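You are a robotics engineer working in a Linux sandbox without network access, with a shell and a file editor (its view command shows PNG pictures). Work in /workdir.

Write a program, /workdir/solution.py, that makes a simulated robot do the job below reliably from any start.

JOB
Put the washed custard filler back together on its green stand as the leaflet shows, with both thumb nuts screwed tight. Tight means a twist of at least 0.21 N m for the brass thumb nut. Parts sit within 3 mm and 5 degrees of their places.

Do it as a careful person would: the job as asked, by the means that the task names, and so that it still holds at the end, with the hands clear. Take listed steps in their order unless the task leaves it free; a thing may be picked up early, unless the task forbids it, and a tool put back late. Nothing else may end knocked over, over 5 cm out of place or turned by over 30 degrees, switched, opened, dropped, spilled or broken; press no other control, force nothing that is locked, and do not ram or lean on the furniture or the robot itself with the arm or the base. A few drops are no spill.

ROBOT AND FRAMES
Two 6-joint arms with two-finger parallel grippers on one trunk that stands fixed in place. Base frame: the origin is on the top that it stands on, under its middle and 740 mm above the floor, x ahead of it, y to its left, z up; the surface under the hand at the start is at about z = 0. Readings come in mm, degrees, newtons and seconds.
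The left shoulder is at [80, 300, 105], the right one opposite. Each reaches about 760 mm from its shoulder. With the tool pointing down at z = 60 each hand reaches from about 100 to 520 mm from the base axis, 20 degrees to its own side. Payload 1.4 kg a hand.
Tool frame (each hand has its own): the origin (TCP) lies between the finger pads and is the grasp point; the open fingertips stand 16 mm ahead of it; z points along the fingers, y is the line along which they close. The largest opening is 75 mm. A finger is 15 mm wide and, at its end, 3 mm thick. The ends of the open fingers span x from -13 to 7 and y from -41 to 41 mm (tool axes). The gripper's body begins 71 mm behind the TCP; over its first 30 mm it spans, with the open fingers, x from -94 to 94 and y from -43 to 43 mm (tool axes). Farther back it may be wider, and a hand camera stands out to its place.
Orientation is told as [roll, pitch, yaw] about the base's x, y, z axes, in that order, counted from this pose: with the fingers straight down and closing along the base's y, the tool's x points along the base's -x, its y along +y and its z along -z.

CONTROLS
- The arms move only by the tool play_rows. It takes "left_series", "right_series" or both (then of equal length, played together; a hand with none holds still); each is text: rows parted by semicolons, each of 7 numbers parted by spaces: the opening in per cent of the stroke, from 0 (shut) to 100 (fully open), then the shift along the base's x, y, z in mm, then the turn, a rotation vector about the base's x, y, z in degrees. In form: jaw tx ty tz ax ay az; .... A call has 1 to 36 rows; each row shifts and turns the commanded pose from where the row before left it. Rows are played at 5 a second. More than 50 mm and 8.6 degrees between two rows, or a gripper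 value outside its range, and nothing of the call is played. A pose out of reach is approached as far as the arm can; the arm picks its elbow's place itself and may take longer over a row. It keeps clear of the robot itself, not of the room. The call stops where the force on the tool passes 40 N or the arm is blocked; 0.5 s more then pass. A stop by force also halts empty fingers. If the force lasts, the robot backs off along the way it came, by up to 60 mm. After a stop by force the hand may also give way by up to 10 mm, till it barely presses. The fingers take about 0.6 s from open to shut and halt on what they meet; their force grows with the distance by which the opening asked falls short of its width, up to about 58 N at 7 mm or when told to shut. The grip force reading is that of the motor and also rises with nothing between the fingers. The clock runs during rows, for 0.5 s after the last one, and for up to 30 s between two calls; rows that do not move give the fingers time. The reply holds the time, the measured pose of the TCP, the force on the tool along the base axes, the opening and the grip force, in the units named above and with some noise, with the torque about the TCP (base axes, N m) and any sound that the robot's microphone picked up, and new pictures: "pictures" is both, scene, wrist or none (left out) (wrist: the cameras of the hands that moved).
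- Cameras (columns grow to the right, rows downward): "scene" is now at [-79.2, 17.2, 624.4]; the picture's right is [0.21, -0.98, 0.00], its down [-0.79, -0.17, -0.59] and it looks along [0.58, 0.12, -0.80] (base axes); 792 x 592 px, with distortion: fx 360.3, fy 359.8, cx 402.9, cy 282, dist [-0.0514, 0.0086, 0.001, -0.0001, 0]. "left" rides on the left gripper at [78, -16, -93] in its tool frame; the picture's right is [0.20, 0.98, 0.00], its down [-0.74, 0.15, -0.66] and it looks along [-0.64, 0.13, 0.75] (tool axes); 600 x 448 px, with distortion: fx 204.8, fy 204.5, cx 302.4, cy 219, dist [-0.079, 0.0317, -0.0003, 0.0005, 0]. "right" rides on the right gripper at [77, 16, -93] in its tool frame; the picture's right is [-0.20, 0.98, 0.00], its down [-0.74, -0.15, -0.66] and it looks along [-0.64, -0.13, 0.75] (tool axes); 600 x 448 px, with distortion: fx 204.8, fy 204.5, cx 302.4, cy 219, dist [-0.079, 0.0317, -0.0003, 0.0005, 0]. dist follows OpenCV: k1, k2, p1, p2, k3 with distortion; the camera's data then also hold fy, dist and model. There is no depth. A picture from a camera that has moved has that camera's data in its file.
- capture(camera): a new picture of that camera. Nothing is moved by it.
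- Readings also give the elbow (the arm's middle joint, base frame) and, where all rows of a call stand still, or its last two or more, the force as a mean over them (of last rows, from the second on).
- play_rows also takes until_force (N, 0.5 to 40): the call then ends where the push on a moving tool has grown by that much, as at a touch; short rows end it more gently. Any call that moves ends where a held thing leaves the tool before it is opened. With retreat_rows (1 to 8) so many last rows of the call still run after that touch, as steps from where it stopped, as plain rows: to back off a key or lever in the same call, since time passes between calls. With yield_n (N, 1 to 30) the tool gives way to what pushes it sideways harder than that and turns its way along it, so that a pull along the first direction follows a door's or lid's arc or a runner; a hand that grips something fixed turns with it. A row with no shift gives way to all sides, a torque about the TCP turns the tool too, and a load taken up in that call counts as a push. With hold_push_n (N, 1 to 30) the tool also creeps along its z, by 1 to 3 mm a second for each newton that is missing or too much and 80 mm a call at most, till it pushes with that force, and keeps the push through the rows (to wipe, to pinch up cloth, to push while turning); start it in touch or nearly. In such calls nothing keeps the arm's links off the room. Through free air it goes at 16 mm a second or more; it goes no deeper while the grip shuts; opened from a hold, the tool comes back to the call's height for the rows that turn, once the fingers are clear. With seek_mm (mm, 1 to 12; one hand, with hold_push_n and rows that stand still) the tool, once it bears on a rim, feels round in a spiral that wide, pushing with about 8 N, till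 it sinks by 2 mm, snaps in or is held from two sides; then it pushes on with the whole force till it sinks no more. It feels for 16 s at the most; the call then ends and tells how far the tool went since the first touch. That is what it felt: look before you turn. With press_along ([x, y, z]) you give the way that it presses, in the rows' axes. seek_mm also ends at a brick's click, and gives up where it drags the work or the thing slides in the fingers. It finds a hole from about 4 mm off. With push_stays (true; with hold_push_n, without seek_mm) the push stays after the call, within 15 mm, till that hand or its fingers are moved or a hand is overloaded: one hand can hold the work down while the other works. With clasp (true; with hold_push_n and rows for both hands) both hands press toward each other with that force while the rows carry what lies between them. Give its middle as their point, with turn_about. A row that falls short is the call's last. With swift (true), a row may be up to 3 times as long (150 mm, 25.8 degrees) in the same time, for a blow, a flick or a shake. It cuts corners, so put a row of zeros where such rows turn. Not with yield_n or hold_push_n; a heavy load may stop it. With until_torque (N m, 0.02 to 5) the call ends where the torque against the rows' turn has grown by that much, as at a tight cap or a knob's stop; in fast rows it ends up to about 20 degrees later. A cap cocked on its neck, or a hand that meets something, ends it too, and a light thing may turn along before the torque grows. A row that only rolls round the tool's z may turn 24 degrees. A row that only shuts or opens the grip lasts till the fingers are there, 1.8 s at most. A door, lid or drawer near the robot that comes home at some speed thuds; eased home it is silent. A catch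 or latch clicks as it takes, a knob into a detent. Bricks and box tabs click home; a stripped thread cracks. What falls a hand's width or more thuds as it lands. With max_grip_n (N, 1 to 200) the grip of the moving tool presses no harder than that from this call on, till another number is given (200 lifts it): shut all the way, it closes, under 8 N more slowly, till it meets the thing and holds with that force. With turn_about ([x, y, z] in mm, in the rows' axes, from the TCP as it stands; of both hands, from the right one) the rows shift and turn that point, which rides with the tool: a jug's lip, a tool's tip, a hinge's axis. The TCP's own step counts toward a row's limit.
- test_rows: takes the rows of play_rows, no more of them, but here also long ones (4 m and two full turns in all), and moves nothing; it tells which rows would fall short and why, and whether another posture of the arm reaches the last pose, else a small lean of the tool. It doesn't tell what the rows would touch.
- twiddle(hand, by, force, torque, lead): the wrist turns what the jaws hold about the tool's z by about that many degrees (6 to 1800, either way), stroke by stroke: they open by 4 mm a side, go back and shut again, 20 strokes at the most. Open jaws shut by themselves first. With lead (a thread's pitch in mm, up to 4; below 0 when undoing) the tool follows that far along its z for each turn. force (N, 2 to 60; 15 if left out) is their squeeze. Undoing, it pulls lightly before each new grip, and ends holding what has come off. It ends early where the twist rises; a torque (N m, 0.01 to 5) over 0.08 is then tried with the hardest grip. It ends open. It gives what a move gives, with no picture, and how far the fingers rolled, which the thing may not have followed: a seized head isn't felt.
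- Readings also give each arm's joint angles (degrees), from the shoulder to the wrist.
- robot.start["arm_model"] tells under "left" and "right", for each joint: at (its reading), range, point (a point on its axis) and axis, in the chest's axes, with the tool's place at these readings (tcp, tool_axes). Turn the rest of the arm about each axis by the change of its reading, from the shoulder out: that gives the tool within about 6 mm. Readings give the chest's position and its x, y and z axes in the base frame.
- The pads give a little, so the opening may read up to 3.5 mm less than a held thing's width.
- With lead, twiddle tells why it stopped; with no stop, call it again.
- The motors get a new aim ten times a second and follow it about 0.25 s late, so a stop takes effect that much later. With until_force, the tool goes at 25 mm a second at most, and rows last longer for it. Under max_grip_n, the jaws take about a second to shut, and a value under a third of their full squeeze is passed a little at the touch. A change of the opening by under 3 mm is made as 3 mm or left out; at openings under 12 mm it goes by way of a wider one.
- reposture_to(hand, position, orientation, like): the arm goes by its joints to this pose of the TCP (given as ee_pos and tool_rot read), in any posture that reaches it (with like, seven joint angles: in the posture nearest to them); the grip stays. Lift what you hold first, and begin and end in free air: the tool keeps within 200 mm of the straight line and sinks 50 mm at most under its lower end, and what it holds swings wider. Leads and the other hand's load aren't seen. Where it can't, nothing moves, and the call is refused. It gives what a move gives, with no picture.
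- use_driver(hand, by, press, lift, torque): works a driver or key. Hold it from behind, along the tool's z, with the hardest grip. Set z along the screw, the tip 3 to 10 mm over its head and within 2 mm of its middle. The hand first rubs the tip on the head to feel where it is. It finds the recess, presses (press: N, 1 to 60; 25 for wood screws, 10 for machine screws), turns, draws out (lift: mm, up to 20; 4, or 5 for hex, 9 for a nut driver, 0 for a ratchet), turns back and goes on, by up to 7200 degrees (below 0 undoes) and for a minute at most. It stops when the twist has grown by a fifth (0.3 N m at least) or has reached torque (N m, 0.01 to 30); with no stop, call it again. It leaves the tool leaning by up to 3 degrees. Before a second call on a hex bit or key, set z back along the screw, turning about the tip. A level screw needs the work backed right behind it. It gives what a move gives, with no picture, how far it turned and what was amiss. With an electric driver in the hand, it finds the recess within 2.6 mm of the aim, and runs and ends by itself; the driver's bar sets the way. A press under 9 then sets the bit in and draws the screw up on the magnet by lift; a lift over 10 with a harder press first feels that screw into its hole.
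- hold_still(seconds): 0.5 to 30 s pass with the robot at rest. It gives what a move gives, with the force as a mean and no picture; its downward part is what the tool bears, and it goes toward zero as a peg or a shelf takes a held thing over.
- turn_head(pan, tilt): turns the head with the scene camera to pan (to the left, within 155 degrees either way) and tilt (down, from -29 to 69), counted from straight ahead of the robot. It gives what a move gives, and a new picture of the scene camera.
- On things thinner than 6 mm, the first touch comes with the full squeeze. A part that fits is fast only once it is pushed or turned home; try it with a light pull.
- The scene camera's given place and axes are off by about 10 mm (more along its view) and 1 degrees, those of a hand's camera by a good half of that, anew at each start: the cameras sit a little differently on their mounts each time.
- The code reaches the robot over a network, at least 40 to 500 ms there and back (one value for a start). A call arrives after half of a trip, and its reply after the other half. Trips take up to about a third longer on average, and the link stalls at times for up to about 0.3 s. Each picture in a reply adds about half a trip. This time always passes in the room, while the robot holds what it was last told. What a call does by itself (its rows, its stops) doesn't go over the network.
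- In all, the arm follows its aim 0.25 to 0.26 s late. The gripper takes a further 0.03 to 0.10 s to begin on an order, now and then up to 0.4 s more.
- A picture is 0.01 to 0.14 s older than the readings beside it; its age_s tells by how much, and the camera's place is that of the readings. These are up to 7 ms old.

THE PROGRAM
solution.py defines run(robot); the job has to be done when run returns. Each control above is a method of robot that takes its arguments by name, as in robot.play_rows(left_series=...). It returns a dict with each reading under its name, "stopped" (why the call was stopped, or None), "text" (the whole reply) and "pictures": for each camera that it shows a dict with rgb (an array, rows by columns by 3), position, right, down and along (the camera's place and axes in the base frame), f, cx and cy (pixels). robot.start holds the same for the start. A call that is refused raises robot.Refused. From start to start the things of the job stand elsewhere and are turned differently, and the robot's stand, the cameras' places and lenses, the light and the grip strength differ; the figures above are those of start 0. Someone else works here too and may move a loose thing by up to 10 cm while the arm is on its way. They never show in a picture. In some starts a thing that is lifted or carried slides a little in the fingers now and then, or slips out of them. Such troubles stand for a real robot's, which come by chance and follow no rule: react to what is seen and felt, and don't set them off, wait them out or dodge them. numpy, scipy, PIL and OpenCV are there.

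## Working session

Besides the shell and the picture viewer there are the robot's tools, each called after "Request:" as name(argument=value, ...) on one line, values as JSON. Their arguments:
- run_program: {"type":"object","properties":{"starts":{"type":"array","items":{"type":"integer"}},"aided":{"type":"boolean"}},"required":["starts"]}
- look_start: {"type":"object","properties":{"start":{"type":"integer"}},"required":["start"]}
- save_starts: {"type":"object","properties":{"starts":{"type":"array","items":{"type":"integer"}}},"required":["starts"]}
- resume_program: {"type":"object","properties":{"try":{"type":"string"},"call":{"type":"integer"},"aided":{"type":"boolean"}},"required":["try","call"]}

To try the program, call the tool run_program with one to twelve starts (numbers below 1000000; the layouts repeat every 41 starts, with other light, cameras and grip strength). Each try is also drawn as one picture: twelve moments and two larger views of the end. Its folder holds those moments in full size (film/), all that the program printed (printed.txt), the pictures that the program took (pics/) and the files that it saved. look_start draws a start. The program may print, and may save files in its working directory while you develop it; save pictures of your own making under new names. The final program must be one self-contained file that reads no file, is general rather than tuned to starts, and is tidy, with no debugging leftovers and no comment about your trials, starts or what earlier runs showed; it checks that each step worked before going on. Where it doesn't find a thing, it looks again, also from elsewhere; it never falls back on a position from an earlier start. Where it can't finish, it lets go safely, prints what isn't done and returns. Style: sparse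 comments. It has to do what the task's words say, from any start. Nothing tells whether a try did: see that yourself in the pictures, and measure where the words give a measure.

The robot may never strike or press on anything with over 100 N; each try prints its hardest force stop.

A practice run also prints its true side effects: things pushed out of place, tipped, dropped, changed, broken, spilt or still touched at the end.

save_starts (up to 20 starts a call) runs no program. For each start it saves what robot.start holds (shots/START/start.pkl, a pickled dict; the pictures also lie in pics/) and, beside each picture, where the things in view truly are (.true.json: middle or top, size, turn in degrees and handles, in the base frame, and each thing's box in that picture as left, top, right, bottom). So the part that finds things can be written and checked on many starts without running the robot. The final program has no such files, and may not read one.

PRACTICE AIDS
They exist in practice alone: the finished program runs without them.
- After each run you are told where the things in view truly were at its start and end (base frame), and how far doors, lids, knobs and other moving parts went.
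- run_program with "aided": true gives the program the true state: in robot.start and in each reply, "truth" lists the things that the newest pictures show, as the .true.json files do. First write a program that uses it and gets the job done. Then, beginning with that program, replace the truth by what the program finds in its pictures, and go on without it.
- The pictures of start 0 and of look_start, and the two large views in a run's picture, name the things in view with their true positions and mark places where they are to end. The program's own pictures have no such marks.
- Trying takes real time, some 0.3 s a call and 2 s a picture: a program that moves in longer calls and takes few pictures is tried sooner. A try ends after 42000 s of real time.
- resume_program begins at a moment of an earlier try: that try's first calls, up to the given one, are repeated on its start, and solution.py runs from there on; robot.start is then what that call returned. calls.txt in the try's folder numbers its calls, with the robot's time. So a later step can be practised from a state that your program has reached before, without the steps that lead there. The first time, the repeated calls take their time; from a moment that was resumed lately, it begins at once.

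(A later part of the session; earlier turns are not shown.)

```bash
cd /workdir && cat src/p3_vision.py
```

```text
# ---------------------------------------------------------------- vision

# log red/green, log blue/green and log brightness against the table: middle, then half width.
COLOURS = {
    'green': ((-.47, -.15, -1.15), (.26, .17, .8)), 'blue': ((-.6, .58, -.7), (.35, .33, .8)),
    'red': ((1.15, -.25, -1.5), (.6, .35, 1.)), 'walnut': ((.43, -.42, -1.1), (.15, .2, .6)),
    'beech': ((.26, -.39, -.55), (.11, .15, .55)), 'brass': ((.38, -.85, -1.15), (.28, .4, .85)),
    'amber': ((.2, -.48, -.45), (.15, .38, .55)), 'steel': ((.05, -.11, -.55), (.07, .075, .45)),
    'black': ((0, 0, -2.3), (.25, .25, 1.05)),
}


def blur(image, sigma):
    return cv2.GaussianBlur(image, (0, 0), sigma)


def sample(image, u):
    u = u.astype(np.float32)
    return cv2.remap(image, u[..., 0], u[..., 1], cv2.INTER_LINEAR, borderMode=cv2.BORDER_REPLICATE)


class View:
    """A picture, the camera's pose, and the bodies (shape, pose) that may hide things in it."""

    def __init__(self, picture, M, bodies=()):
        self.pose, self.bodies = M, list(bodies)
        self.focal = np.array([picture['f'], picture['fy']])
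        self.middle = np.array([picture['cx'], picture['cy']])
        self.lens = np.array(picture['dist'], float)
        self.image = blur(np.asarray(picture['rgb'])[..., :3].astype(np.float32), .6)
        self.maps, self.blurred = {}, False

    def project(self, X):
        c = apply(inverse(self.pose), X)
        p = c[..., :2] / c[..., 2:].clip(1e-3)
        x, y = p[..., 0], p[..., 1]
        r = np.minimum(x * x + y * y, 5)
        k1, k2, p1, p2, k3 = self.lens
        g = 1 + r * (k1 + r * (k2 + r * k3))
        bent = x * g + 2 * p1 * x * y + p2 * (r + 2 * x * x), y * g + p1 * (r + 2 * y * y) + 2 * p2 * x * y
        return np.stack(bent, -1) * self.focal + self.middle

    def frames(self, X, border=5):
        u = self.project(X)
        return ((u > border) & (u < np.array(self.image.shape[1::-1]) - 1 - border)).all(-1)

    def shows(self, X, bodies=None):
        ok, eye, bodies = self.frames(X), self.pose[:3, 3], bodies or self.bodies
        centres = np.reshape([apply(M, shape.centre) - eye for shape, M in bodies], (-1, 3))
        along = ((X - eye) @ centres.T / length(X - eye)[:, None]).clip(0)
        near = length(centres) ** 2 - along ** 2 < np.square([shape.radius + 1 for shape, _ in bodies])
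        for (shape, M), passing in zip(bodies, near.T):
            passing = passing & ok
            if passing.any() and shape is not FOOT:
                local = inverse(M)
                ok[passing] = ~shape.hides(apply(local, X[passing]), apply(local, eye), .6)
        return ok

    def normals(self, X, D):
        u = self.project(X)
        t = self.project(X + .05 * D) - u
        return u, t[:, ::-1] * [1, -1] / (length(t)[:, None] + 1e-9)

    def cached(self, key, make):
        if key not in self.maps:
            self.maps[key] = make()
        return self.maps[key]

    def tones(self):
        L = np.log(self.image + 6)
        some = L[::4, ::4].reshape(-1, 3)
        bright = some[(np.ptp(some, axis=1) < .25) & (some[:, 1] >= np.percentile(some[:, 1], 60))]
        L -= np.median(bright if len(bright) > 50 else some, 0)
        return np.dstack([L[..., 0] - L[..., 1], L[..., 2] - L[..., 1], L[..., 1]])

    def likeness(self, colour):
        tones = self.cached('tones', self.tones)
        if colour == 'pale':
            return np.float32((length(blur(tones, 1)[..., :2]) < .13) & (tones[..., 2] > -1.1))
        if colour == 'white':
            pale, size = self.likeness('pale'), (41, 41) if self.blurred else (151, 151)
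            around = cv2.blur(pale * tones[..., 2], size) / (cv2.blur(pale, size) + 1e-3)
            return np.float32(pale * ((tones[..., 2] - around) / .15).clip(0, 1))
        middle, width = np.float32(COLOURS[colour])
        return 1 / (1 + np.square((tones - middle) / width).sum(2) ** 3)

    def relief(self):
        """Sharp shading within white areas, which the table's soft veins lack."""
        L = blur(self.cached('tones', self.tones)[..., 2], .8)
        steep = (cv2.Sobel(L, -1, 1, 0) ** 2 + cv2.Sobel(L, -1, 0, 1) ** 2) / .2 ** 2
        return blur(np.float32(cv2.erode(self.likeness('pale'), np.ones((5, 5))) * steep / (steep + 1)), 1.5)

    def tint(self, colour, sigma):
        return self.cached((colour, sigma), lambda: blur(self.cached(colour, lambda: self.likeness(colour)), sigma))

    def directions(self):
        """Edge direction as a doubled angle, of length near 1 on a clear edge."""
        L = np.log(self.image + 25)
        gx, gy = cv2.Sobel(L, -1, 1, 0) / 8, cv2.Sobel(L, -1, 0, 1) / 8
        xx, yy, xy = (gx * gx).sum(2), (gy * gy).sum(2), (gx * gy).sum(2)
        return np.dstack([xx - yy, 2 * xy]) / (xx + yy + .02 ** 2)[..., None]

    def grain(self, sigma):
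        return self.cached(sigma, lambda: blur(self.cached('directions', self.directions), sigma))

    def nearest_edges(self, u, n, reach):
        """Signed distance along n to the edge nearest each pixel u, and a weight for it."""
        t = np.arange(-reach - 1, reach + 1.01, .5)
        across = u[:, None] + t[:, None] * n[:, None]
        along = (n[:, ::-1] * [1, -1])[:, None]
        profile = sum(sample(self.image, across + k * along) for k in (-1, 0, 1)) / 3
        slope = length(profile[:, 2:] - profile[:, :-2])
        a, b, c = slope[:, :-2], slope[:, 1:-1], slope[:, 2:]
        at = t[2:-2] + .25 * (a - c) / np.minimum(a - 2 * b + c, -1e-6)
        weight = ((b >= a) & (b > c)) * b * b / (b * b + 60)
        best = np.arange(len(u)), (weight * np.exp(-(t[2:-2] / reach) ** 2)).argmax(1)
        return np.where(weight[best] > 0, at[best], 0), weight[best]


def doubled(n):
    return np.c_[n[:, 0] ** 2 - n[:, 1] ** 2, 2 * n[:, 0] * n[:, 1]]


def visible_edges(view, shape, M):
    curves = shape.outline(apply(inverse(M), view.pose[:3, 3]))
    X, D = apply(M, curves[:, :3]), curves[:, 3:] @ M[:3, :3].T
    seen = view.shows(X)
    return X[seen], D[seen], seen.mean() if len(seen) else 0.


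def colour_probes(view, shape, M):
    """Points that should show the shape's colour, and points around them that should not."""
    eye, P = apply(inverse(M), view.pose[:3, 3]), shape.painted.probes
    inside = shape.painted.hides(2 * P - eye, eye)
    usable = view.shows(apply(M, P))
    if shape.painted is not shape:
        usable &= ~shape.hides(P + 25 * (eye - P) / length(eye - P)[:, None], eye)
    return apply(M, P[usable & inside]), apply(M, P[usable & ~inside])


def rate(view, shape, M, nudges=np.zeros((1, 6)), sigma=.5):
    """For each nudge of M: how well the edges match, how well the colour does, and the share in sight."""
    turns = turn(nudges[:, 3:]).transpose(0, 2, 1)

    def pixels(X):
        return view.project((X - M[:3, 3]) @ turns + M[:3, 3] + nudges[:, None, :3])

    X, D, share = visible_edges(view, shape, M)
    edge, colour = np.zeros((2, len(nudges)))
    if len(X) < 6:
        return edge, colour, 0.
    skip = len(X) // 160 + 1 if len(nudges) > 1 else 1
    X, n = X[::skip], view.normals(X[::skip], D[::skip])[1]
    edge = (sample(view.grain(sigma), pixels(X)) * doubled(n)).sum(2).mean(1)
    if not len(shape.cones):
        # A flat part seen edge-on would match any pair of lines.
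        eye = apply(inverse(M), view.pose[:3, 3]) - shape.centre
        edge *= min(1, .65 + abs(eye[2]) / length(eye[::2]))
    if shape.colour:
        for points, sign in zip(colour_probes(view, shape, M), (1, -.6)):
            if len(points):
                colour += sign * sample(view.tint(shape.colour, sigma), pixels(points)).mean(1)
    return edge, colour, share


def search(views, shape, M, cov, count=400, rounds=4):
    """The best matching pose near M, by narrowing rounds of random tries."""
    start, loose = M, np.linalg.inv(cov)
    scale = max(view.focal[0] / length(view.pose[:3, 3] - M[:3, 3]) for view in views)
    for _ in range(rounds):
        blurred = scale * (np.sqrt(np.trace(cov[:3, :3])) + np.radians(np.sqrt(cov[5, 5])) * shape.radius / 2) / 5
        sigma = min((.5, 1, 2, 4), key=lambda s: abs(np.log(s / blurred)))
        nudges = RNG.multivariate_normal(np.zeros(6), cov, count)
        nudges[0] = 0
        away = nudges + offset(M, start)
        score = -.002 * (away @ loose * away).sum(1)
        rated = [rate(view, shape, M, nudges, sigma) for view in views]
        total = sum(share for _, _, share in rated) + 1e-6
        score += sum((edge + .6 * colour) * share for edge, colour, share in rated) / total
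        best = nudges[np.argsort(-score)[:max(6, count // 40)]]
        M, cov = nudge(M, (best[0] + best.mean(0)) / 2), np.cov(best.T) + cov / 12
    return M


def fit(views, shape, M, prior, cov, reaches=(4, 3, 2, 2)):
    """Refines M on the edges, given a prior pose; also returns what the pictures alone tell of it."""
    loose, known = np.linalg.inv(cov), np.zeros((6, 6))
    for reach in reaches:
        rows = [np.zeros((0, 8))]
        for view in views:
            X, D, _ = visible_edges(view, shape, M)
            if len(X):
                u, n = view.normals(X, D)
                slope = np.stack([((view.project(X + .01 * e) - u) * n).sum(1) for e in np.eye(3)], 1) / .01
                rows.append(np.c_[slope, np.radians(np.cross(X - M[:3, 3], slope)),
                                  np.transpose(view.nearest_edges(u, n, reach))])
        rows = np.vstack(rows)
        J, miss, weight = rows[:, :6], rows[:, 6], rows[:, 7]
        d = np.zeros(6)
        for width in reach * np.array([1, .5, .3, .25, .25]):
            w = weight / (1 + ((miss - J @ d) / width) ** 2) / .8 ** 2
            known = J.T @ (J * w[:, None])
            d = np.linalg.solve(known + loose, J.T @ (w * miss) + loose @ offset(prior, M))
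        M = nudge(M, d)
    return M, known


def quality(views, shape, M):
    """Edge match, colour match, and the greatest share in sight."""
    rated = np.array([[*np.ravel(r[:2]), r[2]] for r in (rate(view, shape, M) for view in views)])
    weight = rated[:, 2] ** 2 + 1e-9
    return (*(weight @ rated[:, :2] / weight.sum()), rated[:, 2].max())


def merit(view, shape, M, sigma=.5):
    edge, colour, share = rate(view, shape, M, sigma=sigma)
    ends = 0 if len(shape.cones) else crosswise(view, shape, M)
    return (edge[0] + .6 * colour[0]) * min(1, share / .3) + ends


def extent(view, shape, M):
    """How many spots of the picture the edges pass through."""
    return len(np.unique(np.round(view.project(visible_edges(view, shape, M)[0]) / 3), axis=0))


def slid(view, shape, M):
    """The best place for a strip along its own line, which its long edges leave open."""
    places = [M @ pose([0, y, 0]) for y in range(-84, 85, 6)]
    return max(places, key=lambda place: merit(view, shape, place, 1))


def crosswise(view, shape, M):
    """How well the ends and holes of a strip match."""
    X, D, _ = visible_edges(view, shape, M)
    across = abs(D @ M[:3, 1]) < .95 * length(D)
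    if not across.any():
        return 0.
    u, n = view.normals(X[across], D[across])
    return max((sample(view.grain(1), u[None]) * doubled(n)).sum() / (len(u) + 25), 0)


def aligned(view, shape, M):
    """M, or the place along a strip's own line where its ends and holes match far better."""
    best = max((M @ pose([0, y, 0]) for y in range(-50, 51, 2)), key=lambda place: crosswise(view, shape, place))
    return best if crosswise(view, shape, best) > 2 * crosswise(view, shape, M) + .09 else M


def locate(views, shape, M, cov, **effort):
    return fit(views, shape, search(views, shape, M, cov, **effort), M, cov)[0]


def patches(view, colour, height, size):
    """Places (x, y, yaw) where an oblong of this colour and size may lie at this height, the likeliest first."""
    long = size[1] > 60
    cell = 4 if long else 3
    x, y = np.mgrid[-60:760:cell, -700:860:cell].astype(float)
    grid = np.dstack([x, y, 0 * x + height])
    u, distance = view.project(grid), length(grid - view.pose[:3, 3])
    seen = view.frames(grid) & (distance < (3.6 if long or view.blurred else 2.1) * view.focal[0])
    top = np.float32(sample(view.tint('pale' if colour == 'white' else colour, 1), u) * seen)
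    yaws, heat = np.arange(0, 180, 6) if long else np.zeros(1), []
    if colour == 'white':
        bright = blur(sample(view.cached('tones', view.tones)[..., 2], u).clip(-1, .3), 3)
        heat = [10 * blur(sample(view.relief(), u), 3) * blur(top, 3) ** 3 * np.exp(2 * bright)
                * np.sqrt(view.focal[0] / distance)]
    else:
        n = int(np.hypot(*size) / 2 / cell) + 5
        square = np.dstack([*np.mgrid[-n:n + 1, -n:n + 1] * cell, np.zeros((2 * n + 1,) * 2)])
        for yaw in yaws:
            out = (abs(square @ about(2, yaw))[..., :2] - np.divide(size, 2)).max(2)
            core, rim = out <= 0, (out > 3) & (out < 15)
            heat.append(cv2.filter2D(top, -1, np.float32(core / core.sum() - .8 * rim / rim.sum())))
    best, heat = np.argmax(heat, 0), np.float32(np.max(heat, 0))
    peaks = (heat >= cv2.dilate(heat, np.ones((11, 11)))) & (heat > .1)
    return np.c_[x[peaks], y[peaks], yaws[best[peaks]]][np.argsort(-heat[peaks])]
```

```bash
cd /workdir && cat src/p5_world.py
```

```text
# ---------------------------------------------------------------- what is where

# Kind: how many, height of its foot, height and size of its coloured patch, least edge and colour match.
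KINDS = {
    'gasket': (1, 16, 20, (52, 272), .6, .5), 'plate': (1, 16, 22, (52, 272), .52, .4),
    'rack': (1, 0, 40, (111, 200), .5, .5), 'bar': (1, 3, 15, (28, 200), .5, .35),
    'valve': (3, 24, 55, (18, 18), .33, .3), 'piston': (3, 0, 25, (44, 44), .48, .45),
    'barrel': (3, 0, 31, (48, 48), .5, .5), 'nut': (2, 0, 12, (28, 28), .7, .4),
    'nozzle': (3, 0, 51, (32, 32), .52, .35),
}
STRIPS = ('gasket', 'plate', 'bar')
# How far each kind is tipped over in the ways that it can come to rest.
ATTITUDES = {'gasket': (0,), 'plate': (0,), 'rack': (0,), 'bar': (0, 90, 45, -45), 'valve': (84, 180),
             'piston': (0, 80, 112), 'barrel': (0, 90), 'nut': (0, 90, 180), 'nozzle': (0, 78, 180)}
LEVELS = (0, 8, 16, 46, 84, 152)
RACK_TO_FRIDGE = 295
# What a match counts for when the part is not where and how such parts are put out to dry.
UNUSUAL = {'nozzle': 1, 'valve': .65, 'barrel': .85, 'piston': .9, 'nut': .95, 'bar': .95, 'gasket': .98,
           'plate': .93, 'rack': .5}


def lying(kind, tilt, axis=1):
    """The pose of a part that rests on z = 0, tipped so far, with its middle over the origin."""
    shape, R = SHAPES[kind], about(axis, tilt)
    return pose([*-(R @ shape.centre)[:2], -(shape.corners @ R[2]).min()], R)


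def leeway(kind, M, sigma, askew=False):
    """The covariance of a resting part's pose, given that of its place."""
    if kind in STRIPS or kind == 'rack':
        axes = np.kron(np.eye(2), about(2, heading(M[:3, 1]) - 90))
        roll, pitch = (10, 4) if askew else {'bar': (8, 2), 'rack': (.4, .4)}.get(kind, (1.5, 1))
        return axes @ spread(sigma, sigma, 3 + 4 * askew, pitch, roll, max(sigma / 3, 1.5)) @ axes.T
    if askew:
        return spread(sigma, sigma, 4, 10, 10, 10)
    if abs(M[2, 2]) > .9:
        return spread(sigma, sigma, 1, .4, .4, .1)
    return spread(sigma, sigma, 1, 3, 3, 3 + sigma)


def either_end_up(view, kind, M):
    """The better fit of a standing part and of the same on its head. A nut's top always fits more crisply."""
    shape, options = SHAPES[kind], [M]
    for _ in range(2):
        other = options[-1] @ pose(2 * shape.centre, FLIP)
        other[2, 3] += max(-1 - apply(other, shape.corners)[:, 2].min(), 0)
        options.append(locate([view], shape, other, leeway(kind, other, 4), count=200))
    return max(options, key=lambda N: quality([view], shape, N)[0] + (.08 if kind == 'nut' else -.02) * (N[2, 2] < 0))


class Part:
    def __init__(self, kind, M, match=0.):
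        self.kind, self.shape, self.pose, self.match = kind, SHAPES[kind], M, match
        self.seat = self.arm = self.origin = None
        self.home = self.doubted = self.cornered = self.strayed = self.awkward = False
        self.seen_from, self.failed, self.former = np.inf, [], M

    def middle(self):
        return apply(self.pose, self.shape.centre)

    def loose(self):
        return self.seat is None and self.arm is None and not self.doubted

    def on_table(self, view):
        """False if the part is at the table's height but the table is not seen around it."""
        around = ring(self.shape.radius + 12, 0)[:, :3] + self.middle() * [1, 1, 0]
        around = around[view.shows(around)]
        if self.middle()[2] > 50 or len(around) < 6:
            return True
        return sample(view.tint('pale', 1), view.project(around[None])).mean() > .5

    def over(self, tool):
        """How far the part stands above the finger ends."""
        return apply(self.pose, self.shape.corners)[:, 2].max() - apply(tool, [0, 0, 16])[2]


class Obstacles:
    """Bodies (shape, pose) or (shape, pose, extra room to be left)."""

    def __init__(self, bodies):
        self.shapes = [body[0] for body in bodies]
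        self.local = np.array([inverse(body[1]) for body in bodies])
        self.pads = np.array([sum(body[2:]) for body in bodies])
        self.low, self.high = (np.array([getattr(s, end) for s in self.shapes]) for end in ('low', 'high'))

    def gap(self, bodies, enough=30., floor=True):
        """The least distance of the bodies from these obstacles and from the table."""
        least = enough
        for shape, M in bodies:
            if floor:
                least = min(least, apply(M, shape.corners)[:, 2].min())
            c = (self.local @ M @ np.r_[shape.centre, 1])[:, :3]
            for k in np.flatnonzero(length(c - c.clip(self.low, self.high)) - shape.radius < max(least, 0) + self.pads):
                X, reach = apply(self.local[k] @ M, shape.surface()), max(least, 0) + self.pads[k]
                X = X[((X > self.low[k] - reach) & (X < self.high[k] + reach)).all(1)]
                if len(X):
                    least = min(least, self.shapes[k].gap(X).min() - self.pads[k])
        return least

    def room(self, point):
        return self.gap([(DOT, pose(point))], 150, False)


class World:
    def __init__(self, robot):
        self.robot, self.calibration = robot, Calibration()
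        self.arms = [Arm(robot, name, self.calibration) for name in SIDES]
        self.parts, self.fixtures, self.ghosts = [], {}, []
        self.has_stand, self.reference, self.bound = False, STAND, 470.
        self.unsettled = False

    def bodies(self, skip=(), stand=True):
        """Everything known but the arms' moving links."""
        M = self.calibration.stand()
        for part in self.parts:
            if part.arm:
                part.pose = part.arm.tool() @ part.arm.grip
            elif part.seat is not None:
                part.pose = M @ part.seat
        feet = [(shape, pose([60, 300 * side, 0])) for shape in (PEDESTAL, FOOT) for side in SIDES.values()]
        parts = [(part.shape, part.pose) for part in self.parts if part not in skip]
        return [*feet, *self.fixtures.values(), *[(STAND, M)] * (stand and self.has_stand), *parts]

    def obstacles(self, arm, skip, other_at, guard):
        """What an arm has to keep off, with room for the guard that keeps the robot clear of itself."""
        other = self.arms[arm is self.arms[0]].bodies(other_at)
        things = [(shape, M, guard * (shape in (PEDESTAL, FOOT))) for shape, M in self.bodies([arm.held, *skip])]
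        return [*things, *((*body, guard + 15) for body in other), (MAST, pose(), .7 * guard), self.wall()]

    def wall(self):
        return WALL, pose([300, self.bound, 0])

    def keep_bound(self):
        """The arms stay within a hand's width of where things are known to lie, and off the fridge."""
        edge = max(apply(part.pose, part.shape.corners)[:, 1].max() for part in self.parts)
        fridge = [part.middle()[1] + RACK_TO_FRIDGE for part in self.parts if part.kind == 'rack']
        self.bound = max(self.bound, min([edge + 55, *fridge]))

    def scene_view(self, picture):
        given = pose(picture['position'], Rotation.from_matrix(
            np.transpose([picture[axis] for axis in ('right', 'down', 'along')])).as_matrix())
        view = View(picture, given)
        view.eye = lambda x: given @ nudge(pose(), x[Calibration.SCENE])
        view.own, view.blurred = [body for arm in self.arms for body in arm.bodies()], True
        return view

    def wrist_view(self, arm):
        view = View(arm.picture(), pose())
        view.eye, view.blurred = arm.eye(), False
        view.pose = view.eye(self.calibration.x)
        view.mounted = [shape for shape, _ in arm.hand(pose(), arm.opening)[:2]]
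        view.side, view.own = arm.side, self.arms[arm is self.arms[0]].bodies()
        return view

    def prepare(self, view, skip=(), stand=True):
        view.pose = view.eye(self.calibration.x)
        view.bodies = view.own + self.bodies([*skip, *(part for part in self.parts if part.doubted)], stand)
        if not view.blurred:
            tool = view.pose @ inverse(self.calibration.mount(view.side))
            view.bodies += [(shape, tool) for shape in view.mounted]
        return view

    def gauge_gripper(self, arm):
        known = self.calibration
        return known.measure(View(arm.picture(), pose()), gripper_edges(arm.side, arm.opening),
                             lambda x: known.mount(arm.side, x), lambda x: pose())

    def gauge(self, view):
        """Learns from the stand, if it is in sight; where it is not as expected, it may have been shifted."""
        known, plates = self.calibration, [part for part in self.parts if part.kind == 'plate' and part.home]
        self.reference = PLATED_STAND if plates else STAND
        share = visible_edges(self.prepare(view, plates, stand=False), self.reference, known.stand())[2]
        for shift, needed, least in (0, .18, .4), (5, .35, .6), (35, .45, .65):
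            if share > needed:
                before = known.P.copy()
                known.loosen(shift, shift / 3)
                if known.measure(view, self.reference, view.eye, known.stand, least):
                    return True
                known.P = before
        return False

    def find_stand(self, view):
        self.prepare(view, stand=False)
        for x, y, yaw in patches(view, 'green', 8, (70, 280))[:3]:
            M = locate([view], STAND, pose([x, y, 0], about(2, yaw)), spread(15, 20, 6, .5, .5, 4), count=800)
            if min(quality([view], STAND, M)[:2]) > .45:
                known = self.calibration
                known.origin, known.x[known.STAND] = pose([*M[:2, 3], 0], about(2, heading(M[:3, 0]))), 0
                known.loosen(30, 6)
                self.has_stand = True
                return self.gauge(view)
        return False

    def find_leaflet(self, view):
        shape, found = LEAFLET, []
        self.fixtures.pop('leaflet', None)
        self.prepare(view)
        for x, y in product(range(450, 700, 50), range(-300, 400, 60)):
            M = search([view], shape, pose([x, y, 0]), spread(20, 25, 1, .3, .3, 2), 150, 3)
            edge, _, share = quality([view], shape, M)
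            found.append((edge * min(share, .7), len(found), M))
        score, _, M = max(found)
        if score > .25:
            self.fixtures['leaflet'] = shape, locate([view], shape, M, spread(5, 5, 1, .3, .3, 1))
        return score > .25

    def find_rails(self, views):
        """Finds the rails on which the plate lies at first."""
        for plate in self.parts:
            if plate.kind == 'plate' and not plate.strayed:
                views = [self.prepare(view) for view in views]
                starts = [pose([*plate.pose[:2, 3], 0], about(2, heading(plate.pose[:3, 0]) + yaw)) for yaw in (0, 180)]
                found = [locate(views, RAILS, M, spread(s, s, .5, .2, .2, s / 8)) for M in starts for s in (5, 15)]
                M = max(found, key=lambda option: sum(quality(views, RAILS, option)[:2]))
                if sum(quality(views, RAILS, M)[:2]) > .4:
                    self.fixtures['rails'] = RAILS, M

    def count(self, kind):
        return sum(part.kind == kind and not part.doubted for part in self.parts)

    def missing(self):
        return [kind for kind, (count, *_) in KINDS.items() if self.count(kind) < count]

    def match(self, view, kind, M, expected=False):
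        """How well a part of this kind at M fits the picture; below 1 it is not there."""
        edge, colour, share = quality([view], SHAPES[kind], M)
        plain = min(edge / .85, colour / .12)
        edge, colour = edge / (KINDS[kind][4] - .09 * (kind == 'nut' and lean(M) > 30)), colour / KINDS[kind][5]
        if kind == 'nozzle':
            return (edge + .25 * (min(colour, 1.2) - .5)) * min(1, share / .55)
        return max(min(edge, (edge + colour) / 2, 1.3 * colour), .8 * edge * expected, plain) * min(1, share / .45)

    def guesses(self, view, sought, X, yaw, things):
        """Groups of poses in which a part could rest on the ray through X, each with how odd it is:
        as put out to dry, resting otherwise, or askew against something."""
        kind, shape, eye = sought.kind, sought.shape, view.pose[:3, 3]

        def spot(z):
            return eye + (X - eye) * (z - eye[2]) / (X[2] - eye[2])

        def placed(rest, level, point=shape.centre):
            rest = shifted(rest, apply(rest, point) * [-1, -1, 0])
            x, y, _ = spot(level + apply(rest, point)[2])
            if level and not things.room([x, y, level - 3]) < 0 < things.room([x, y, level + 6]):
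                return []
            yaws = range(0, 360, 30) if abs(rest[2, 2]) < .99 and kind not in STRIPS else [yaw]
            return [pose([x, y, level], about(2, way)) @ rest for way in yaws]

        if kind != 'valve' or things.room([*X[:2], 25]) < 5 or not self.count('rack'):
            yield 0, [pose([*X[:2], KINDS[kind][1]], about(2, yaw))]
        heads = {'nozzle': [45 * UP], 'piston': [shape.painted.centre]}.get(kind, [])
        for tilt, level, point in product(ATTITUDES[kind], LEVELS, [shape.centre, *heads]):
            if tilt or abs(level - KINDS[kind][1]) > 4:
                yield 1, placed(lying(kind, tilt), level, point)
        for level in LEVELS * sought.strayed:
            if things.room(spot(level + 15)) < shape.radius:
                tilts = (-20, -12, -5, 5, 12, 20) if kind in STRIPS else range(0, 180, 30)
                yield 2, [M for tilt in tilts for M in placed(lying(kind, tilt, kind not in STRIPS), level)]

    def explain(self, view, sought, X, yaw):
        """The pose of the sought part that best fits a patch of its colour at X, as a new part."""
        kind, shape, size = sought.kind, sought.shape, KINDS[sought.kind][3][1]
        things = Obstacles(self.bodies([sought, *(part for part in self.parts if part.doubted)]))
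        best = Part(kind, pose())
        for odd, group in self.guesses(view, sought, X, yaw, things):
            rough = [search([view], shape, M, leeway(kind, M, 8 + size / 30, odd > 1), 60 + size, 2) for M in group]
            for M in sorted(rough, key=lambda M: merit(view, shape, M, 1))[-3:]:
                if kind in STRIPS:
                    M = slid(view, shape, fit([view], shape, M, M, leeway(kind, M, 4, odd > 1))[0])
                part = Part(kind, locate([view], shape, M, leeway(kind, M, 4, odd > 1), count=150, rounds=3))
                part.match = self.match(view, kind, part.pose) * (UNUSUAL[kind] * part.on_table(view) if odd else 1)
                if odd > 1:
                    part.match *= (.8 if kind == 'nozzle' else .92) * (things.gap([(shape, part.pose)], 6, False) < 5)
                usual = .15 * (not sought.strayed)
                best = max(best, part, key=lambda p: p.match + usual * (p.match > 1 and lean(p.pose) < 20))
            if best.match > 1.25 and kind not in STRIPS and not sought.strayed:
                break
        return best

    def candidates(self, view, kind):
        sought = next((part for part in self.parts if part.kind == kind and part.doubted), Part(kind, pose()))
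        height, size = KINDS[kind][2:4]
        found = patches(view, sought.shape.colour, height, size)
        spots = np.c_[found[:, :2], np.full(len(found), height)]
        shown = np.any([view.shows(spots + corner, view.own) for corner in box((-9, 9), (-9, 9), [0])], 0)
        shown &= view.shows(spots, view.bodies[len(view.own):])
        chosen = np.arange(len(found))[:3] if size[1] > 60 else np.flatnonzero(shown)[:8]
        if sought.strayed and size[1] < 60:
            screens = [body for body in view.bodies if body[0].colour in (None, sought.shape.colour)]
            chosen = [*chosen, *np.flatnonzero(view.shows(spots, screens) & ~shown)[:3]]
        return [self.explain(view, sought, spots[k], found[k, 2]) for k in chosen]

    def discover(self, view, kind):
        new = []
        for part in sorted(self.candidates(self.prepare(view), kind), key=lambda part: -part.match):
            skip = [p for p in self.parts if p.doubted or (p.kind, kind) == ('rack', 'valve')]
            known, middle = Obstacles([(MAST, pose(), 15), *self.bodies(skip)]), part.middle()
            plain = kind in STRIPS and part.match > 1.5
            alone = known.gap([(part.shape, part.pose)], 0, False) > -10 and (plain or known.room(middle) > 4)
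            ghosts = sum(k == kind and length(X - middle) < 25 for k, X in self.ghosts)
            ghosts += kind == 'nozzle' and view.blurred and any(p.kind == kind for p in skip)
            double = new and not view.shows(middle[None], new)[0]
            if part.match > 1 + .15 * ghosts and self.count(kind) < KINDS[kind][0] and alone and not double:
                self.adopt(part)
                new.append((part.shape, part.pose))

    def adopt(self, part):
        doubted = [p for p in self.parts if p.kind == part.kind and p.doubted]
        if doubted:
            old = min(doubted, key=lambda p: length(p.middle() - part.middle()))
            part.failed, part.former, part.strayed = old.failed, old.pose, True
            self.parts.remove(old)
        self.parts.append(part)
        self.keep_bound()

    def doubt(self, part):
        """Marks a part as missing; its last place stays an obstacle till it is found."""
        if part.pose[2, 3] > 40:
            part.pose = pose([*part.pose[:2, 3], 0], part.pose[:3, :3])
        part.doubted = part.strayed = self.unsettled = True
        part.seat, part.home = None, False

    def reject(self, part):
        """Doubts a part, and asks for a better match before one is believed to be there again."""
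        self.ghosts.append((part.kind, part.middle()))
        self.doubt(part)

    def scan(self, view):
        for kind in self.missing():
            self.discover(view, kind)
            if kind == 'plate' and 'rails' not in self.fixtures:
                self.find_rails([view])

    def refine(self, view, part, sigma, least=0):
        """Looks for a loose part near where it was seen; tells whether it is there."""
        self.prepare(view, [p for p in self.parts if p is part or (p.kind, part.kind) == ('valve', 'rack')])
        M = locate([view], part.shape, part.pose, leeway(part.kind, part.pose, sigma), count=40 * sigma + 100)
        if sigma > 7 and (part.kind in STRIPS or part.strayed or lean(M) > 30 or sigma > 12):
            other = self.explain(view, part, part.middle(), heading(part.pose[:3, 1]) - 90).pose
            lead = -.1 if part.strayed and sigma > 8 else .05
            if merit(view, part.shape, other) > merit(view, part.shape, M) + lead:
                M = other
        if part.kind in STRIPS:
            M = aligned(view, part.shape, M)
        if part.kind in ('nut', 'nozzle') and abs(M[2, 2]) > .9 and length(M[:3, 3] - view.pose[:3, 3]) < 260:
            M = either_end_up(view, part.kind, M)
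        match = self.match(view, part.kind, M, True)
        twins = [p.pose for p in self.parts if p.kind == part.kind and p is not part and not p.doubted]
        there = match > max(least, .62 if length(M[:3, 3] - part.pose[:3, 3]) < 2.5 else .9)
        there &= all(length((M - N)[:3, 3]) > 10 for N in twins)
        if there:
            part.pose, part.match = M, match
        return there

    def bears_out(self, view, part, sigma, least=0):
        """Makes sure of a part, unless it is hidden in this view; rejects it if it is not there."""
        if self.in_sight(view, part) > .4 and not any(self.refine(view, part, s, least) for s in (sigma, 14)):
            self.reject(part)
        return not part.doubted

    def in_sight(self, view, part):
        return visible_edges(self.prepare(view, [part]), part.shape, part.pose)[2]

    def review(self, view):
        """Improves the loose parts that a hand's picture shows well, and misses those that are plainly gone."""
        for part in self.parts:
            distance = length(part.middle() - view.pose[:3, 3])
            if part.loose() and distance < min(330, max(part.seen_from + 30, 260)):
                if self.in_sight(view, part) > .6:
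                    if self.refine(view, part, 6):
                        part.seen_from = distance
                    elif distance < 260 and part.kind != 'rack' and not self.refine(view, part, 14):
                        self.doubt(part)

    def weigh(self, view, arm):
        """Measures how the held part sits in the fingers; tells whether it was seen there."""
        part, tool = arm.held, view.pose @ inverse(self.calibration.mount(arm.side))
        self.prepare(view, [part])
        expected = tool @ arm.taken
        lever = np.eye(6)
        lever[:3, 3:] = np.radians(np.cross(np.eye(3), expected[:3, 3] - apply(tool, PAD)).T)
        lever = lever @ np.kron(np.eye(2), tool[:3, :3])
        snug, slack = (lever @ spread(*s) @ lever.T for s in ((1.2, .4, 1, 1, 2.5, 1), (5, .6, 5, 1.5, 10, 1.5)))
        M = fit([view], part.shape, tool @ arm.grip, expected, snug, (3, 2, 2))[0]
        near = quality([view], part.shape, M)[0]
        for swivel, lead in (0, .06), (-25, .15), (25, .15):
            if swivel and (near > .5 or part.kind in STRIPS):
                break
            start = tool @ pose(PAD, about(1, swivel)) @ pose(-PAD) @ arm.grip
            N = locate([view], part.shape, start, slack, count=600, rounds=5)
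            far = quality([view], part.shape, N)[0]
            if far * min(1, extent(view, part.shape, N) / (.95 * extent(view, part.shape, M) + 1e-6)) > near + lead:
                M, near, arm.taken = N, far, inverse(tool) @ N
        if part.kind in STRIPS and (N := aligned(view, part.shape, M)) is not M:
            M, arm.taken = N, inverse(tool) @ N
        if near > .3:
            arm.grip = inverse(tool) @ M
        return near > .3

    def seated(self, view, part, seat, proud):
        """Where the part is in the stand's frame, if it is seen on its seat or up to so far above it."""
        self.prepare(view, [part])
        stand, shape, found = self.calibration.stand(), part.shape, [(0, 0, None)]
        cov = spread(.5, .5, 2, .7, .7, .3)
        for height in np.arange(0, proud + 1, 4.):
            start = stand @ shifted(seat, height * UP)
            near = fit([view], shape, start, start, cov)[0]
            for M in near, locate([view], shape, start, 2 * cov, count=150, rounds=3):
                edge, colour, _ = quality([view], shape, M)
                M = inverse(stand) @ M
                like = edge > .55 if shape.colour in ('white', 'steel') else edge > .4 and colour > .2
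                if like and M[2, 3] > seat[2, 3] - 3:
                    found.append((edge + .6 * colour - abs(M[2, 3] - seat[2, 3]).clip(0, 3) / 100, len(found), M))
        return max(found)[2]
```

```bash
cd /workdir && sed -n 1,480p src/p7_job.py
```

```text
# ---------------------------------------------------------------- moving and looking

class Lost(Trouble):
    pass


class Missing(Trouble):
    pass


class Worker:
    """Takes the arms through free air, one at a time, and finds things."""

    def __init__(self, robot):
        self.robot, self.world = robot, World(robot)
        self.arms, self.calibration = self.world.arms, self.world.calibration
        self.mishaps = Trouble, robot.Refused, ArithmeticError, LookupError, ValueError

    def holds(self, arm):
        return arm.held is not None and abs(arm.opening + 1.5 - width(arm.held.kind, arm.grip)) < 6

    def check_hold(self, arm):
        if arm.held and not self.holds(arm):
            raise Lost(f'the {arm.held.kind} is not in the fingers')

    def move(self, arm, path, **options):
        ran = arm.follow(path, **options)
        self.check_hold(arm)
        if not ran:
            raise Trouble(f'the {arm.name} arm was stopped: {arm.reply["stopped"] or "it fell short"}')

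    def travel(self, arm, goal, margin=25., **options):
        if not arm.room(goal) > -3:
            raise Trouble('a place is out of reach')
        arm.trim[:] = 0
        if abs(goal - arm.angles()).max() > .3:
            planner = max((Planner(self.world, arm, guard=guard) for guard in (ROOMY, SNUG)),
                          key=lambda option: min(option.gap(q, arm.span(), 4) for q in (arm.angles(), goal)))
            self.move(arm, arm.swing(planner.route(goal, margin)), **options)
            arm.suspect(arm.reach(goal.clip(*arm.limits())), 6)

    def slide(self, arm, M, step=8., **options):
        self.move(arm, arm.straight(arm.tool(), M, step), **options)

    def hover(self, arm, M, tolerance):
        self.travel(arm, arm.run_up(arm.eased(shifted(M, 6 * UP), 2 * LEAN))[0], 15)
        arm.settle(arm.eased(M, 2 * LEAN), tolerance, tries=2, picture=True)

    def rise(self, arm, height, kind=None, **options):
        for up in np.linspace(height, 5, 5):
            M = arm.eased(shifted(arm.tool(), up * UP), LEAN + up / 6, PAD, kind in STRIPS)
            if arm.room(arm.solve(M)) > -1:
                arm.shift(M, 6, **options)
                break
        self.check_hold(arm)

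    def back_off(self, arm):
        """Gets clear of the robot's body, whose guard lets the hand go only some ways."""
        roomy, snug = (Planner(self.world, arm, guard=guard) for guard in (ROOMY, SNUG))
        least = min(snug.gap(arm.angles(), arm.span()), 4) - 1
        ways = [arm.solve(arm.eased(shifted(arm.tool(), d), LEAN)) for d in box((-25, 0, 25), (-25, 0, 25), (10, 40))]
        for q in sorted((q for q in ways if arm.room(q) > 0), key=lambda q: -roomy.gap(q, arm.span(), 60)):
            if snug.gap(q, arm.span()) > least and arm.allowed([q]):
                return arm.play(arm.aims([q]), 1)

    def park(self, arm):
        if not parked(arm):
            self.travel(arm, PARK)

    def take_turn(self, arm):
        self.park(self.arms[arm is self.arms[0]])

    def overview(self, pan=8, tilt=53):
        reply = self.robot.turn_head(pan=pan, tilt=tilt)
        for arm in self.arms:
            arm.read(reply)
        return self.world.scene_view(reply['pictures']['scene'])

    def look(self, arm):
        view, stretched = self.world.wrist_view(arm), int(arm.stretched(arm.tool()))
        self.calibration.loosen(4 * stretched, stretched)
        view.gauged = self.world.gauge(view)
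        self.calibration.loosen(4 * stretched, stretched)
        return view

    def peek(self, arm, points, earlier, margin=25., **options):
        """Looks at the points from a new side."""
        self.take_turn(arm)
        earlier.append(Planner(self.world, arm).vantage(points, earlier, margin + 5, **options))
        self.travel(arm, earlier[-1], margin, picture=True)
        return self.look(arm)

    def outlooks(self, near):
        """Views of the table from more and more places, those near a point first."""
        for arm in self.arms:
            if not parked(arm):
                yield self.look(arm)
        for pan, tilt in (8, 53), (40, 58), (-25, 58):
            for arm in self.arms:
                self.park(arm)
            yield self.overview(pan, tilt)
        regions, earlier = [near[:2], near[:2], *product((130, 300, 500), (520, 300, 80, -150, -380))], []
        for x, y in sorted(regions, key=lambda region: length(region - near[:2])):
            points = box((x - 90, x, x + 90), (y - 100, y, y + 100), [15])
            try:
                yield self.peek(self.arms[int(y < 0)], points, earlier, 35, distances=(220, 400))
            except Trouble as trouble:
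                print(trouble)

    def examine(self, part):
        """Takes a close look at a part; if it is not there, it counts as missing from its former place."""
        part.seen_from = 260
        arm = max(self.arms, key=lambda option: option.side * part.pose[1, 3] + 100 * (not parked(option)))
        view = self.peek(arm, apply(part.pose, part.shape.corners), [], 15, distances=(130, 230), of=part)
        if not self.world.bears_out(view, part, 12, 1):
            part.pose = part.former

    def confirm(self):
        """Examines the parts that have strayed or that matched only weakly."""
        for part in self.world.parts:
            if part.kind in FITS and part.loose() and (part.strayed or part.match < 1.15) and part.seen_from > 260:
                self.examine(part)

    def seek(self, enough, most=None):
        """Looks for missing parts till enough of them are known."""
        world = self.world
        self.confirm()
        if not enough():
            near = [part.middle() for part in world.parts if part.doubted] or [np.array([200, 500])]
            for view in islice(self.outlooks(near[-1]), most):
                world.scan(view)
                self.confirm()
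                if enough():
                    break
            else:
                world.ghosts *= bool(most)
        world.unsettled = False
        return enough()

    def survey(self):
        """Finds the stand, gauges both arms on it, and then finds the parts."""
        world = self.world
        for arm in self.arms:
            world.gauge_gripper(arm)
        world.find_stand(world.scene_view(self.robot.start['pictures']['scene']))
        for arm in self.arms:
            self.move(arm, arm.swing([arm.angles(), arm.angles() - [0, 30, 0, 0, 0, 0], PARK]))
        for pan in 8, 30, -15:
            view = self.overview(pan)
            if world.has_stand and world.gauge(view) or world.find_stand(view):
                break
        else:
            raise Trouble('the stand is not to be seen')
        world.find_leaflet(view)
        world.scan(view)
        corners = [*box((-55, 55), (-140, 0, 140), [8]), *box([0], STUDS, (SHELF, STUD_TOP))]
        points, views = apply(self.calibration.stand(), corners), []
        for arm in self.arms:
            tried, good = [], 0
            while good < 5 and len(tried) < 9:
                try:
                    views.append(self.peek(arm, points, tried, 45 if good < 2 else 25))
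                    good += views[-1].gauged
                except Trouble as trouble:
                    print(trouble)
                    tried.append(arm.angles())
            self.park(arm)
        world.parts, world.fixtures = [], {}
        view = self.overview()
        world.gauge(view)
        world.find_leaflet(view)
        world.scan(view)
        for view in views:
            world.review(view)
            world.scan(view)
        try:
            self.seek(lambda: not world.missing())
        except Trouble as trouble:
            print(trouble)


# ---------------------------------------------------------------- the job

STEPS = {'gasket': (0,), 'nozzle': STATIONS, 'valve': STATIONS, 'barrel': STATIONS, 'plate': (0,), 'nut': STUDS,
         'piston': STATIONS, 'bar': (0,)}
GUIDES = {'gasket': STUDS, 'plate': STUDS, 'bar': STATIONS}
PUSH_FITS = ('nozzle', 'piston', 'bar')
FORCES = {'piston': 20, 'bar': 16}
GIVE = .19
TWIST = .5


class Screwer:
    """Turns a nut that sits on its stud, stroke by stroke."""

    OPEN = FITS['nut'].width + 14

    def __init__(self, job, nut):
        self.job, self.nut = job, nut
        seat = job.calibration.stand() @ pose([0, nut.seat[1, 3], CLAMPED])
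        plans = [(arm, *plan_strokes(job.world, arm, nut, seat)) for arm in job.arms]
        self.arm, self.sweep, self.tilt, self.yaw = max(plans, key=lambda p: p[1] / (2.5 + parked(p[0]) + p[0].snags))
        if not self.sweep:
            raise Trouble('a nut cannot be turned')
        arm = self.arm
        job.take_turn(arm)
        arm.jaw = self.OPEN
        job.hover(arm, self.at(0, 20), 1.2)
        job.look(arm)
        arm.shift(self.at(0), 3)

    def at(self, angle, higher=0.):
        _, y, z = self.nut.seat[:3, 3]
        place = pose([0, y, max(z - PITCH * angle / 360, CLAMPED) + higher])
        return self.job.calibration.stand() @ place @ holding('nut', self.yaw - angle, self.tilt)

    def arc(self, start, end, step=7):
        t = np.linspace(0, 1, int(abs(end - start) / step) + 2)[1:]
        angles = start + (end - start) * (t + t * t * (3 - 2 * t)) / 2
        return self.arm.solve(np.array([self.at(angle) for angle in angles]))

    def angle(self):
        return max(-offset(self.arm.tool(), self.at(0))[5], 0)

    def grip(self, force):
        """Opens, turns back and takes the nut anew."""
        arm = self.arm
        if not arm.jaw:
            self.job.move(arm, self.arc(self.angle(), 0, 12), still=2, jaw=self.OPEN, swift=True)
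        arm.play(still=1, jaw=0, max_grip_n=force)
        if abs(arm.opening + 1.5 - FITS['nut'].width) > 5:
            self.leave()
            raise Trouble('the nut is not between the fingers')

    def count(self):
        angle = self.angle()
        self.nut.seat = shifted(self.nut.seat, -PITCH * angle / 360 * UP)
        return angle

    def run_down(self, lowest):
        """Turns lightly till the nut is so low or bears; tells whether it bears."""
        arm, bears = self.arm, False
        while not bears and self.nut.seat[2, 3] > lowest + .08:
            self.grip(25)
            end = min(self.sweep, (self.nut.seat[2, 3] - lowest) / PITCH * 360)
            if self.nut.seat[2, 3] > CLAMPED + .8:
                arm.play(arm.aims(self.arc(0, end, 12), 1), 1, swift=True)
            else:
                arm.play(arm.aims(self.arc(0, end, 6), 1), 1, until_torque=.15)
            bears = 'torque' in str(arm.reply['stopped']) or arm.moment[2] > .22 or self.angle() < end / 4
            if bears:
                arm.relax()
            self.count()
        return bears

    def tighten(self):
        """Turns with the full grip till the twist is reached; returns how far that took."""
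        arm, turned = self.arm, 0.
        while turned < 720:
            self.grip(200)
            aim, twist, most = 0., 0., 0.
            while aim < self.sweep and twist < TWIST and twist > most - .15:
                aim += 2 if twist > .2 or aim < 6 else 5
                arm.play(arm.aims(self.arc(aim - 1, aim), 1), 1)
                twist = arm.moment[2]
                most = max(most, twist)
            arm.relax()
            turned += max(self.count(), 1)
            if most > .8 * TWIST:
                return turned
            turned += 30
        raise Trouble('a nut does not come tight')

    def leave(self):
        """Lets go and makes sure that the nut stands as low as its turns say."""
        job, nut = self.job, self.nut
        self.arm.set_jaw(self.OPEN)
        job.calibration.loosen(.4, .15)
        job.rise(self.arm, 26, picture=True)
        seat, counted = pose([0, nut.seat[1, 3], CLAMPED]), nut.seat[2, 3] - CLAMPED
        proud = job.on_seat(self.arm, nut, seat)
        if proud is None:
            job.world.doubt(nut)
            raise Trouble('the nut is not on its stud')
        if proud > max(counted, 0) + 2.5:
            nut.seat = shifted(seat, min(proud, FITS['nut'].seat - CLAMPED) * UP)
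            raise Trouble('the nut has not gone down as far as it was turned')


class Job(Worker):
    def __init__(self, robot):
        super().__init__(robot)
        self.clamped = False

    def placed(self, kind):
        return [part for part in self.world.parts if part.kind == kind and part.home]

    def free(self, kind):
        taken = [part.seat[1, 3] for part in self.placed(kind)]
        return [y for y in STEPS[kind] if y not in taken]

    def loose(self, kind):
        return [part for part in self.world.parts if part.kind == kind and part.loose()]

    def goal(self, kind, y):
        """The poses in which a part can be let go at a station, and how far it comes down onto them."""
        fit = FITS[kind]
        return self.calibration.stand() @ settings(kind, pose([0, y, fit.release])), fit.entry - fit.release + 12

    def overlook(self, arm, part, M):
        """Takes the hand high over its grasp M, leaned or shifted outward as far as that takes, or else to
        some other place from which it sees the part."""
        planner, outward = Planner(self.world, arm), arm.outward(M[:3, 3])
        height = max(125 - M[2, 3], part.over(M) + 45)
        options = product((0, 25, 50, -25, -50), range(0, 50, 5), (0, 25, 60, -25))
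        for out, more, higher in sorted(options, key=lambda option: np.abs(option) @ [.6, 1, .08]):
            over = arm.leaned(shifted(M, (height + higher) * UP + out * outward)[None], more, PAD, False)[0]
            q = arm.solve(over)
            if arm.room(q) > 0 and not arm.stretched(over) and planner.gap(q, arm.jaw) > 8:
                return self.travel(arm, q, picture=True)
        q = planner.vantage(apply(part.pose, part.shape.corners), (), 15, (140, 260), part)
        self.travel(arm, q, 15, picture=True)

    def sight(self, view, part, sigma):
        if not self.world.bears_out(view, part, sigma):
            raise Trouble(f'the {part.kind} is not where it was')

    def plan(self, part, places, rise, arms=None):
        plan = plan_move(self.world, part, places, rise, arms)
        if not plan.arm:
            raise Trouble(f'the {part.kind} cannot be taken as planned')
        return plan

    def reach_for(self, arm, part, grasp):
        """Brings the open fingers round a part after a last look at it; returns their pose in its frame,
        or None if the part is too far from where it was."""
        part.failed.append(grasp)
        hold = inverse(part.pose) @ grasp
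        self.hover(arm, shifted(grasp, (part.over(grasp) + 15) * UP), 1.8)
        self.sight(self.look(arm), part, 2)
        if length(offset(part.pose @ hold, grasp)) > 12:
            part.failed.pop()
            return None
        self.slide(arm, shifted(part.pose @ hold, 6 * UP), 5, still=0)
        arm.settle(part.pose @ hold, 1.1)
        return hold

    def pick(self, part, places, rise):
        """Takes a loose part so that it can be brought to one of the places; returns the arm."""
        world, kind = self.world, part.kind
        _, arm, grasp, arm.jaw = self.plan(part, places, rise)
        self.take_turn(arm)
        part.failed.append(grasp)
        self.overlook(arm, part, grasp)
        part.failed.pop()
        view = self.look(arm)
        self.sight(view, part, 8)
        world.review(view)
        world.scan(view)
        for _ in range(3):
            _, _, grasp, arm.jaw = self.plan(part, places, rise, [arm])
            if (hold := self.reach_for(arm, part, grasp)) is not None:
                break
        else:
            raise Trouble(f'the {kind} keeps shifting')
        arm.set_jaw(0, FITS[kind].squeeze)
        arm.held, arm.grip, arm.snags, part.arm = part, inverse(arm.tool()) @ part.pose, 0, arm
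        arm.grip[1, 3] -= apply(arm.grip @ hold, PAD)[1]
        arm.taken, part.origin = arm.grip, part.pose
        self.check_hold(arm)
        foot = part.origin[2, 3]
        self.rise(arm, 40 if foot < 60 else max(FITS[kind].entry + 12 - foot, 25), kind)
        return arm

    def release(self, arm):
        part = arm.held
        part.pose = arm.tool() @ arm.grip
        arm.relax()
        arm.set_jaw(width(part.kind, arm.grip) + 12)
        part.arm = arm.held = None
        self.calibration.loosen(.4, .15)
        if sideways(arm.tool()):
            arm.shift(arm.tool() @ BACK, 6)
        self.rise(arm, max(part.over(arm.tool()), 0) + 22, part.kind, picture=True)

    def let_go(self, arm):
        """Gives up the held part, after lowering it onto whatever is below if it is still in the fingers."""
        part, planner, path = arm.held, Planner(self.world, arm), []
        while self.holds(arm):
            q = arm.solve(shifted(arm.tool(), -4 * (len(path) + 1) * UP))
            if arm.room(q) < 0 or planner.gap(q, arm.span(), 1) < 0:
                break
            path.append(q)
        if path:
            arm.play(arm.aims(path), 1)
        self.release(arm)
        self.world.doubt(part)

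    def put_down(self, arm, choices):
        """Sets the held part down at the first of these places that its grip allows."""
        part, planner = arm.held, Planner(self.world, arm)
        for stops in choices:
            k = planner.setting(part.kind, arm.grip, stops, 40)[1]
            if k is not None:
                M = stops[k] @ inverse(arm.grip)
                self.hover(arm, shifted(M, 28 * UP), 2)
                self.inspect(arm)
                M = stops[k] @ inverse(arm.grip)
                arm.settle(shifted(M, 2 * UP), 1., 2)
                arm.shift(shifted(M, -UP), 1)
                arm.play(still=8, jaw=arm.opening + 5)
                self.release(arm)
                part.pose, part.seen_from = settled(part.kind, stops[k]), np.inf
                return
        raise Trouble(f'no place to put the {part.kind} down')

    def set_aside(self, arm):
        self.put_down(arm, chain(rests(self.world, arm.held), [arm.held.origin[None]]))

    def relay(self, part, suits):
        """Moves a part to the first free place that suits; tells whether there was one."""
        for stops in rests(self.world, part):
            if plan_move(self.world, part, stops, 40).arm and suits(stops):
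                self.put_down(self.pick(part, stops, 40), chain([stops], rests(self.world, part)))
                part.failed = []
                return True
        return False

    def clear_away(self, part, other):
        near = Obstacles([(other.shape, other.pose)])
        return self.relay(part, lambda stops: near.gap([(part.shape, stops[0])], 46, False) > 45)

    def shove(self, part):
        """Pushes a part out of a corner with the shut fingers; tells whether there was a way."""
        plan, shift = plan_push(self.world, part)
        if not plan.arm:
            return False
        _, arm, start, arm.jaw = plan
        self.take_turn(arm)
        self.overlook(arm, part, start)
        if self.reach_for(arm, part, start) is not None:
            arm.shift(shifted(arm.tool(), shift), 4)
            part.former, part.pose = part.pose, shifted(part.pose, (arm.tool() - start)[:3, 3] * [1, 1, 0])
            part.failed, part.strayed, part.seen_from = [], True, np.inf
            self.rise(arm, part.over(start) + 20)
        return True

    def make_way(self, part, places, rise):
        """Moves a part to where it can be taken in a way that suits its place, or else into the open, or
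        else moves what hinders it."""
        world = self.world
        if movable(world, part):
            if self.relay(part, lambda stops: onward(world, part, stops, places, rise)):
                return
            if not part.awkward or self.clear_away(part, part):
                part.awkward = True
                return
        others = neighbours(world, part)
        if any(movable(world, part, [other]) and self.clear_away(other, part) for other in others):
            return
        part.cornered = True
        if movable(world, part) and self.clear_away(part, part) or self.shove(part):
            return
        part.failed = []
        if not any(self.clear_away(other, part) for other in others):
            if part.match < 1.3:
                world.reject(part)
            raise Trouble(f'no way to bring the {part.kind}')

    def uncover(self, kind):
        """Moves a strip that may lie on a missing part."""
        for part in chain(*map(self.loose, STRIPS[::-1])):
            if part.origin is None and self.clear_away(part, part):
                return
        raise Missing(f'a {kind} is not to be found')

    def aimed(self, arm, place, height):
        """The tool's pose that holds the part over a place on the stand with its foot at a height."""
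```

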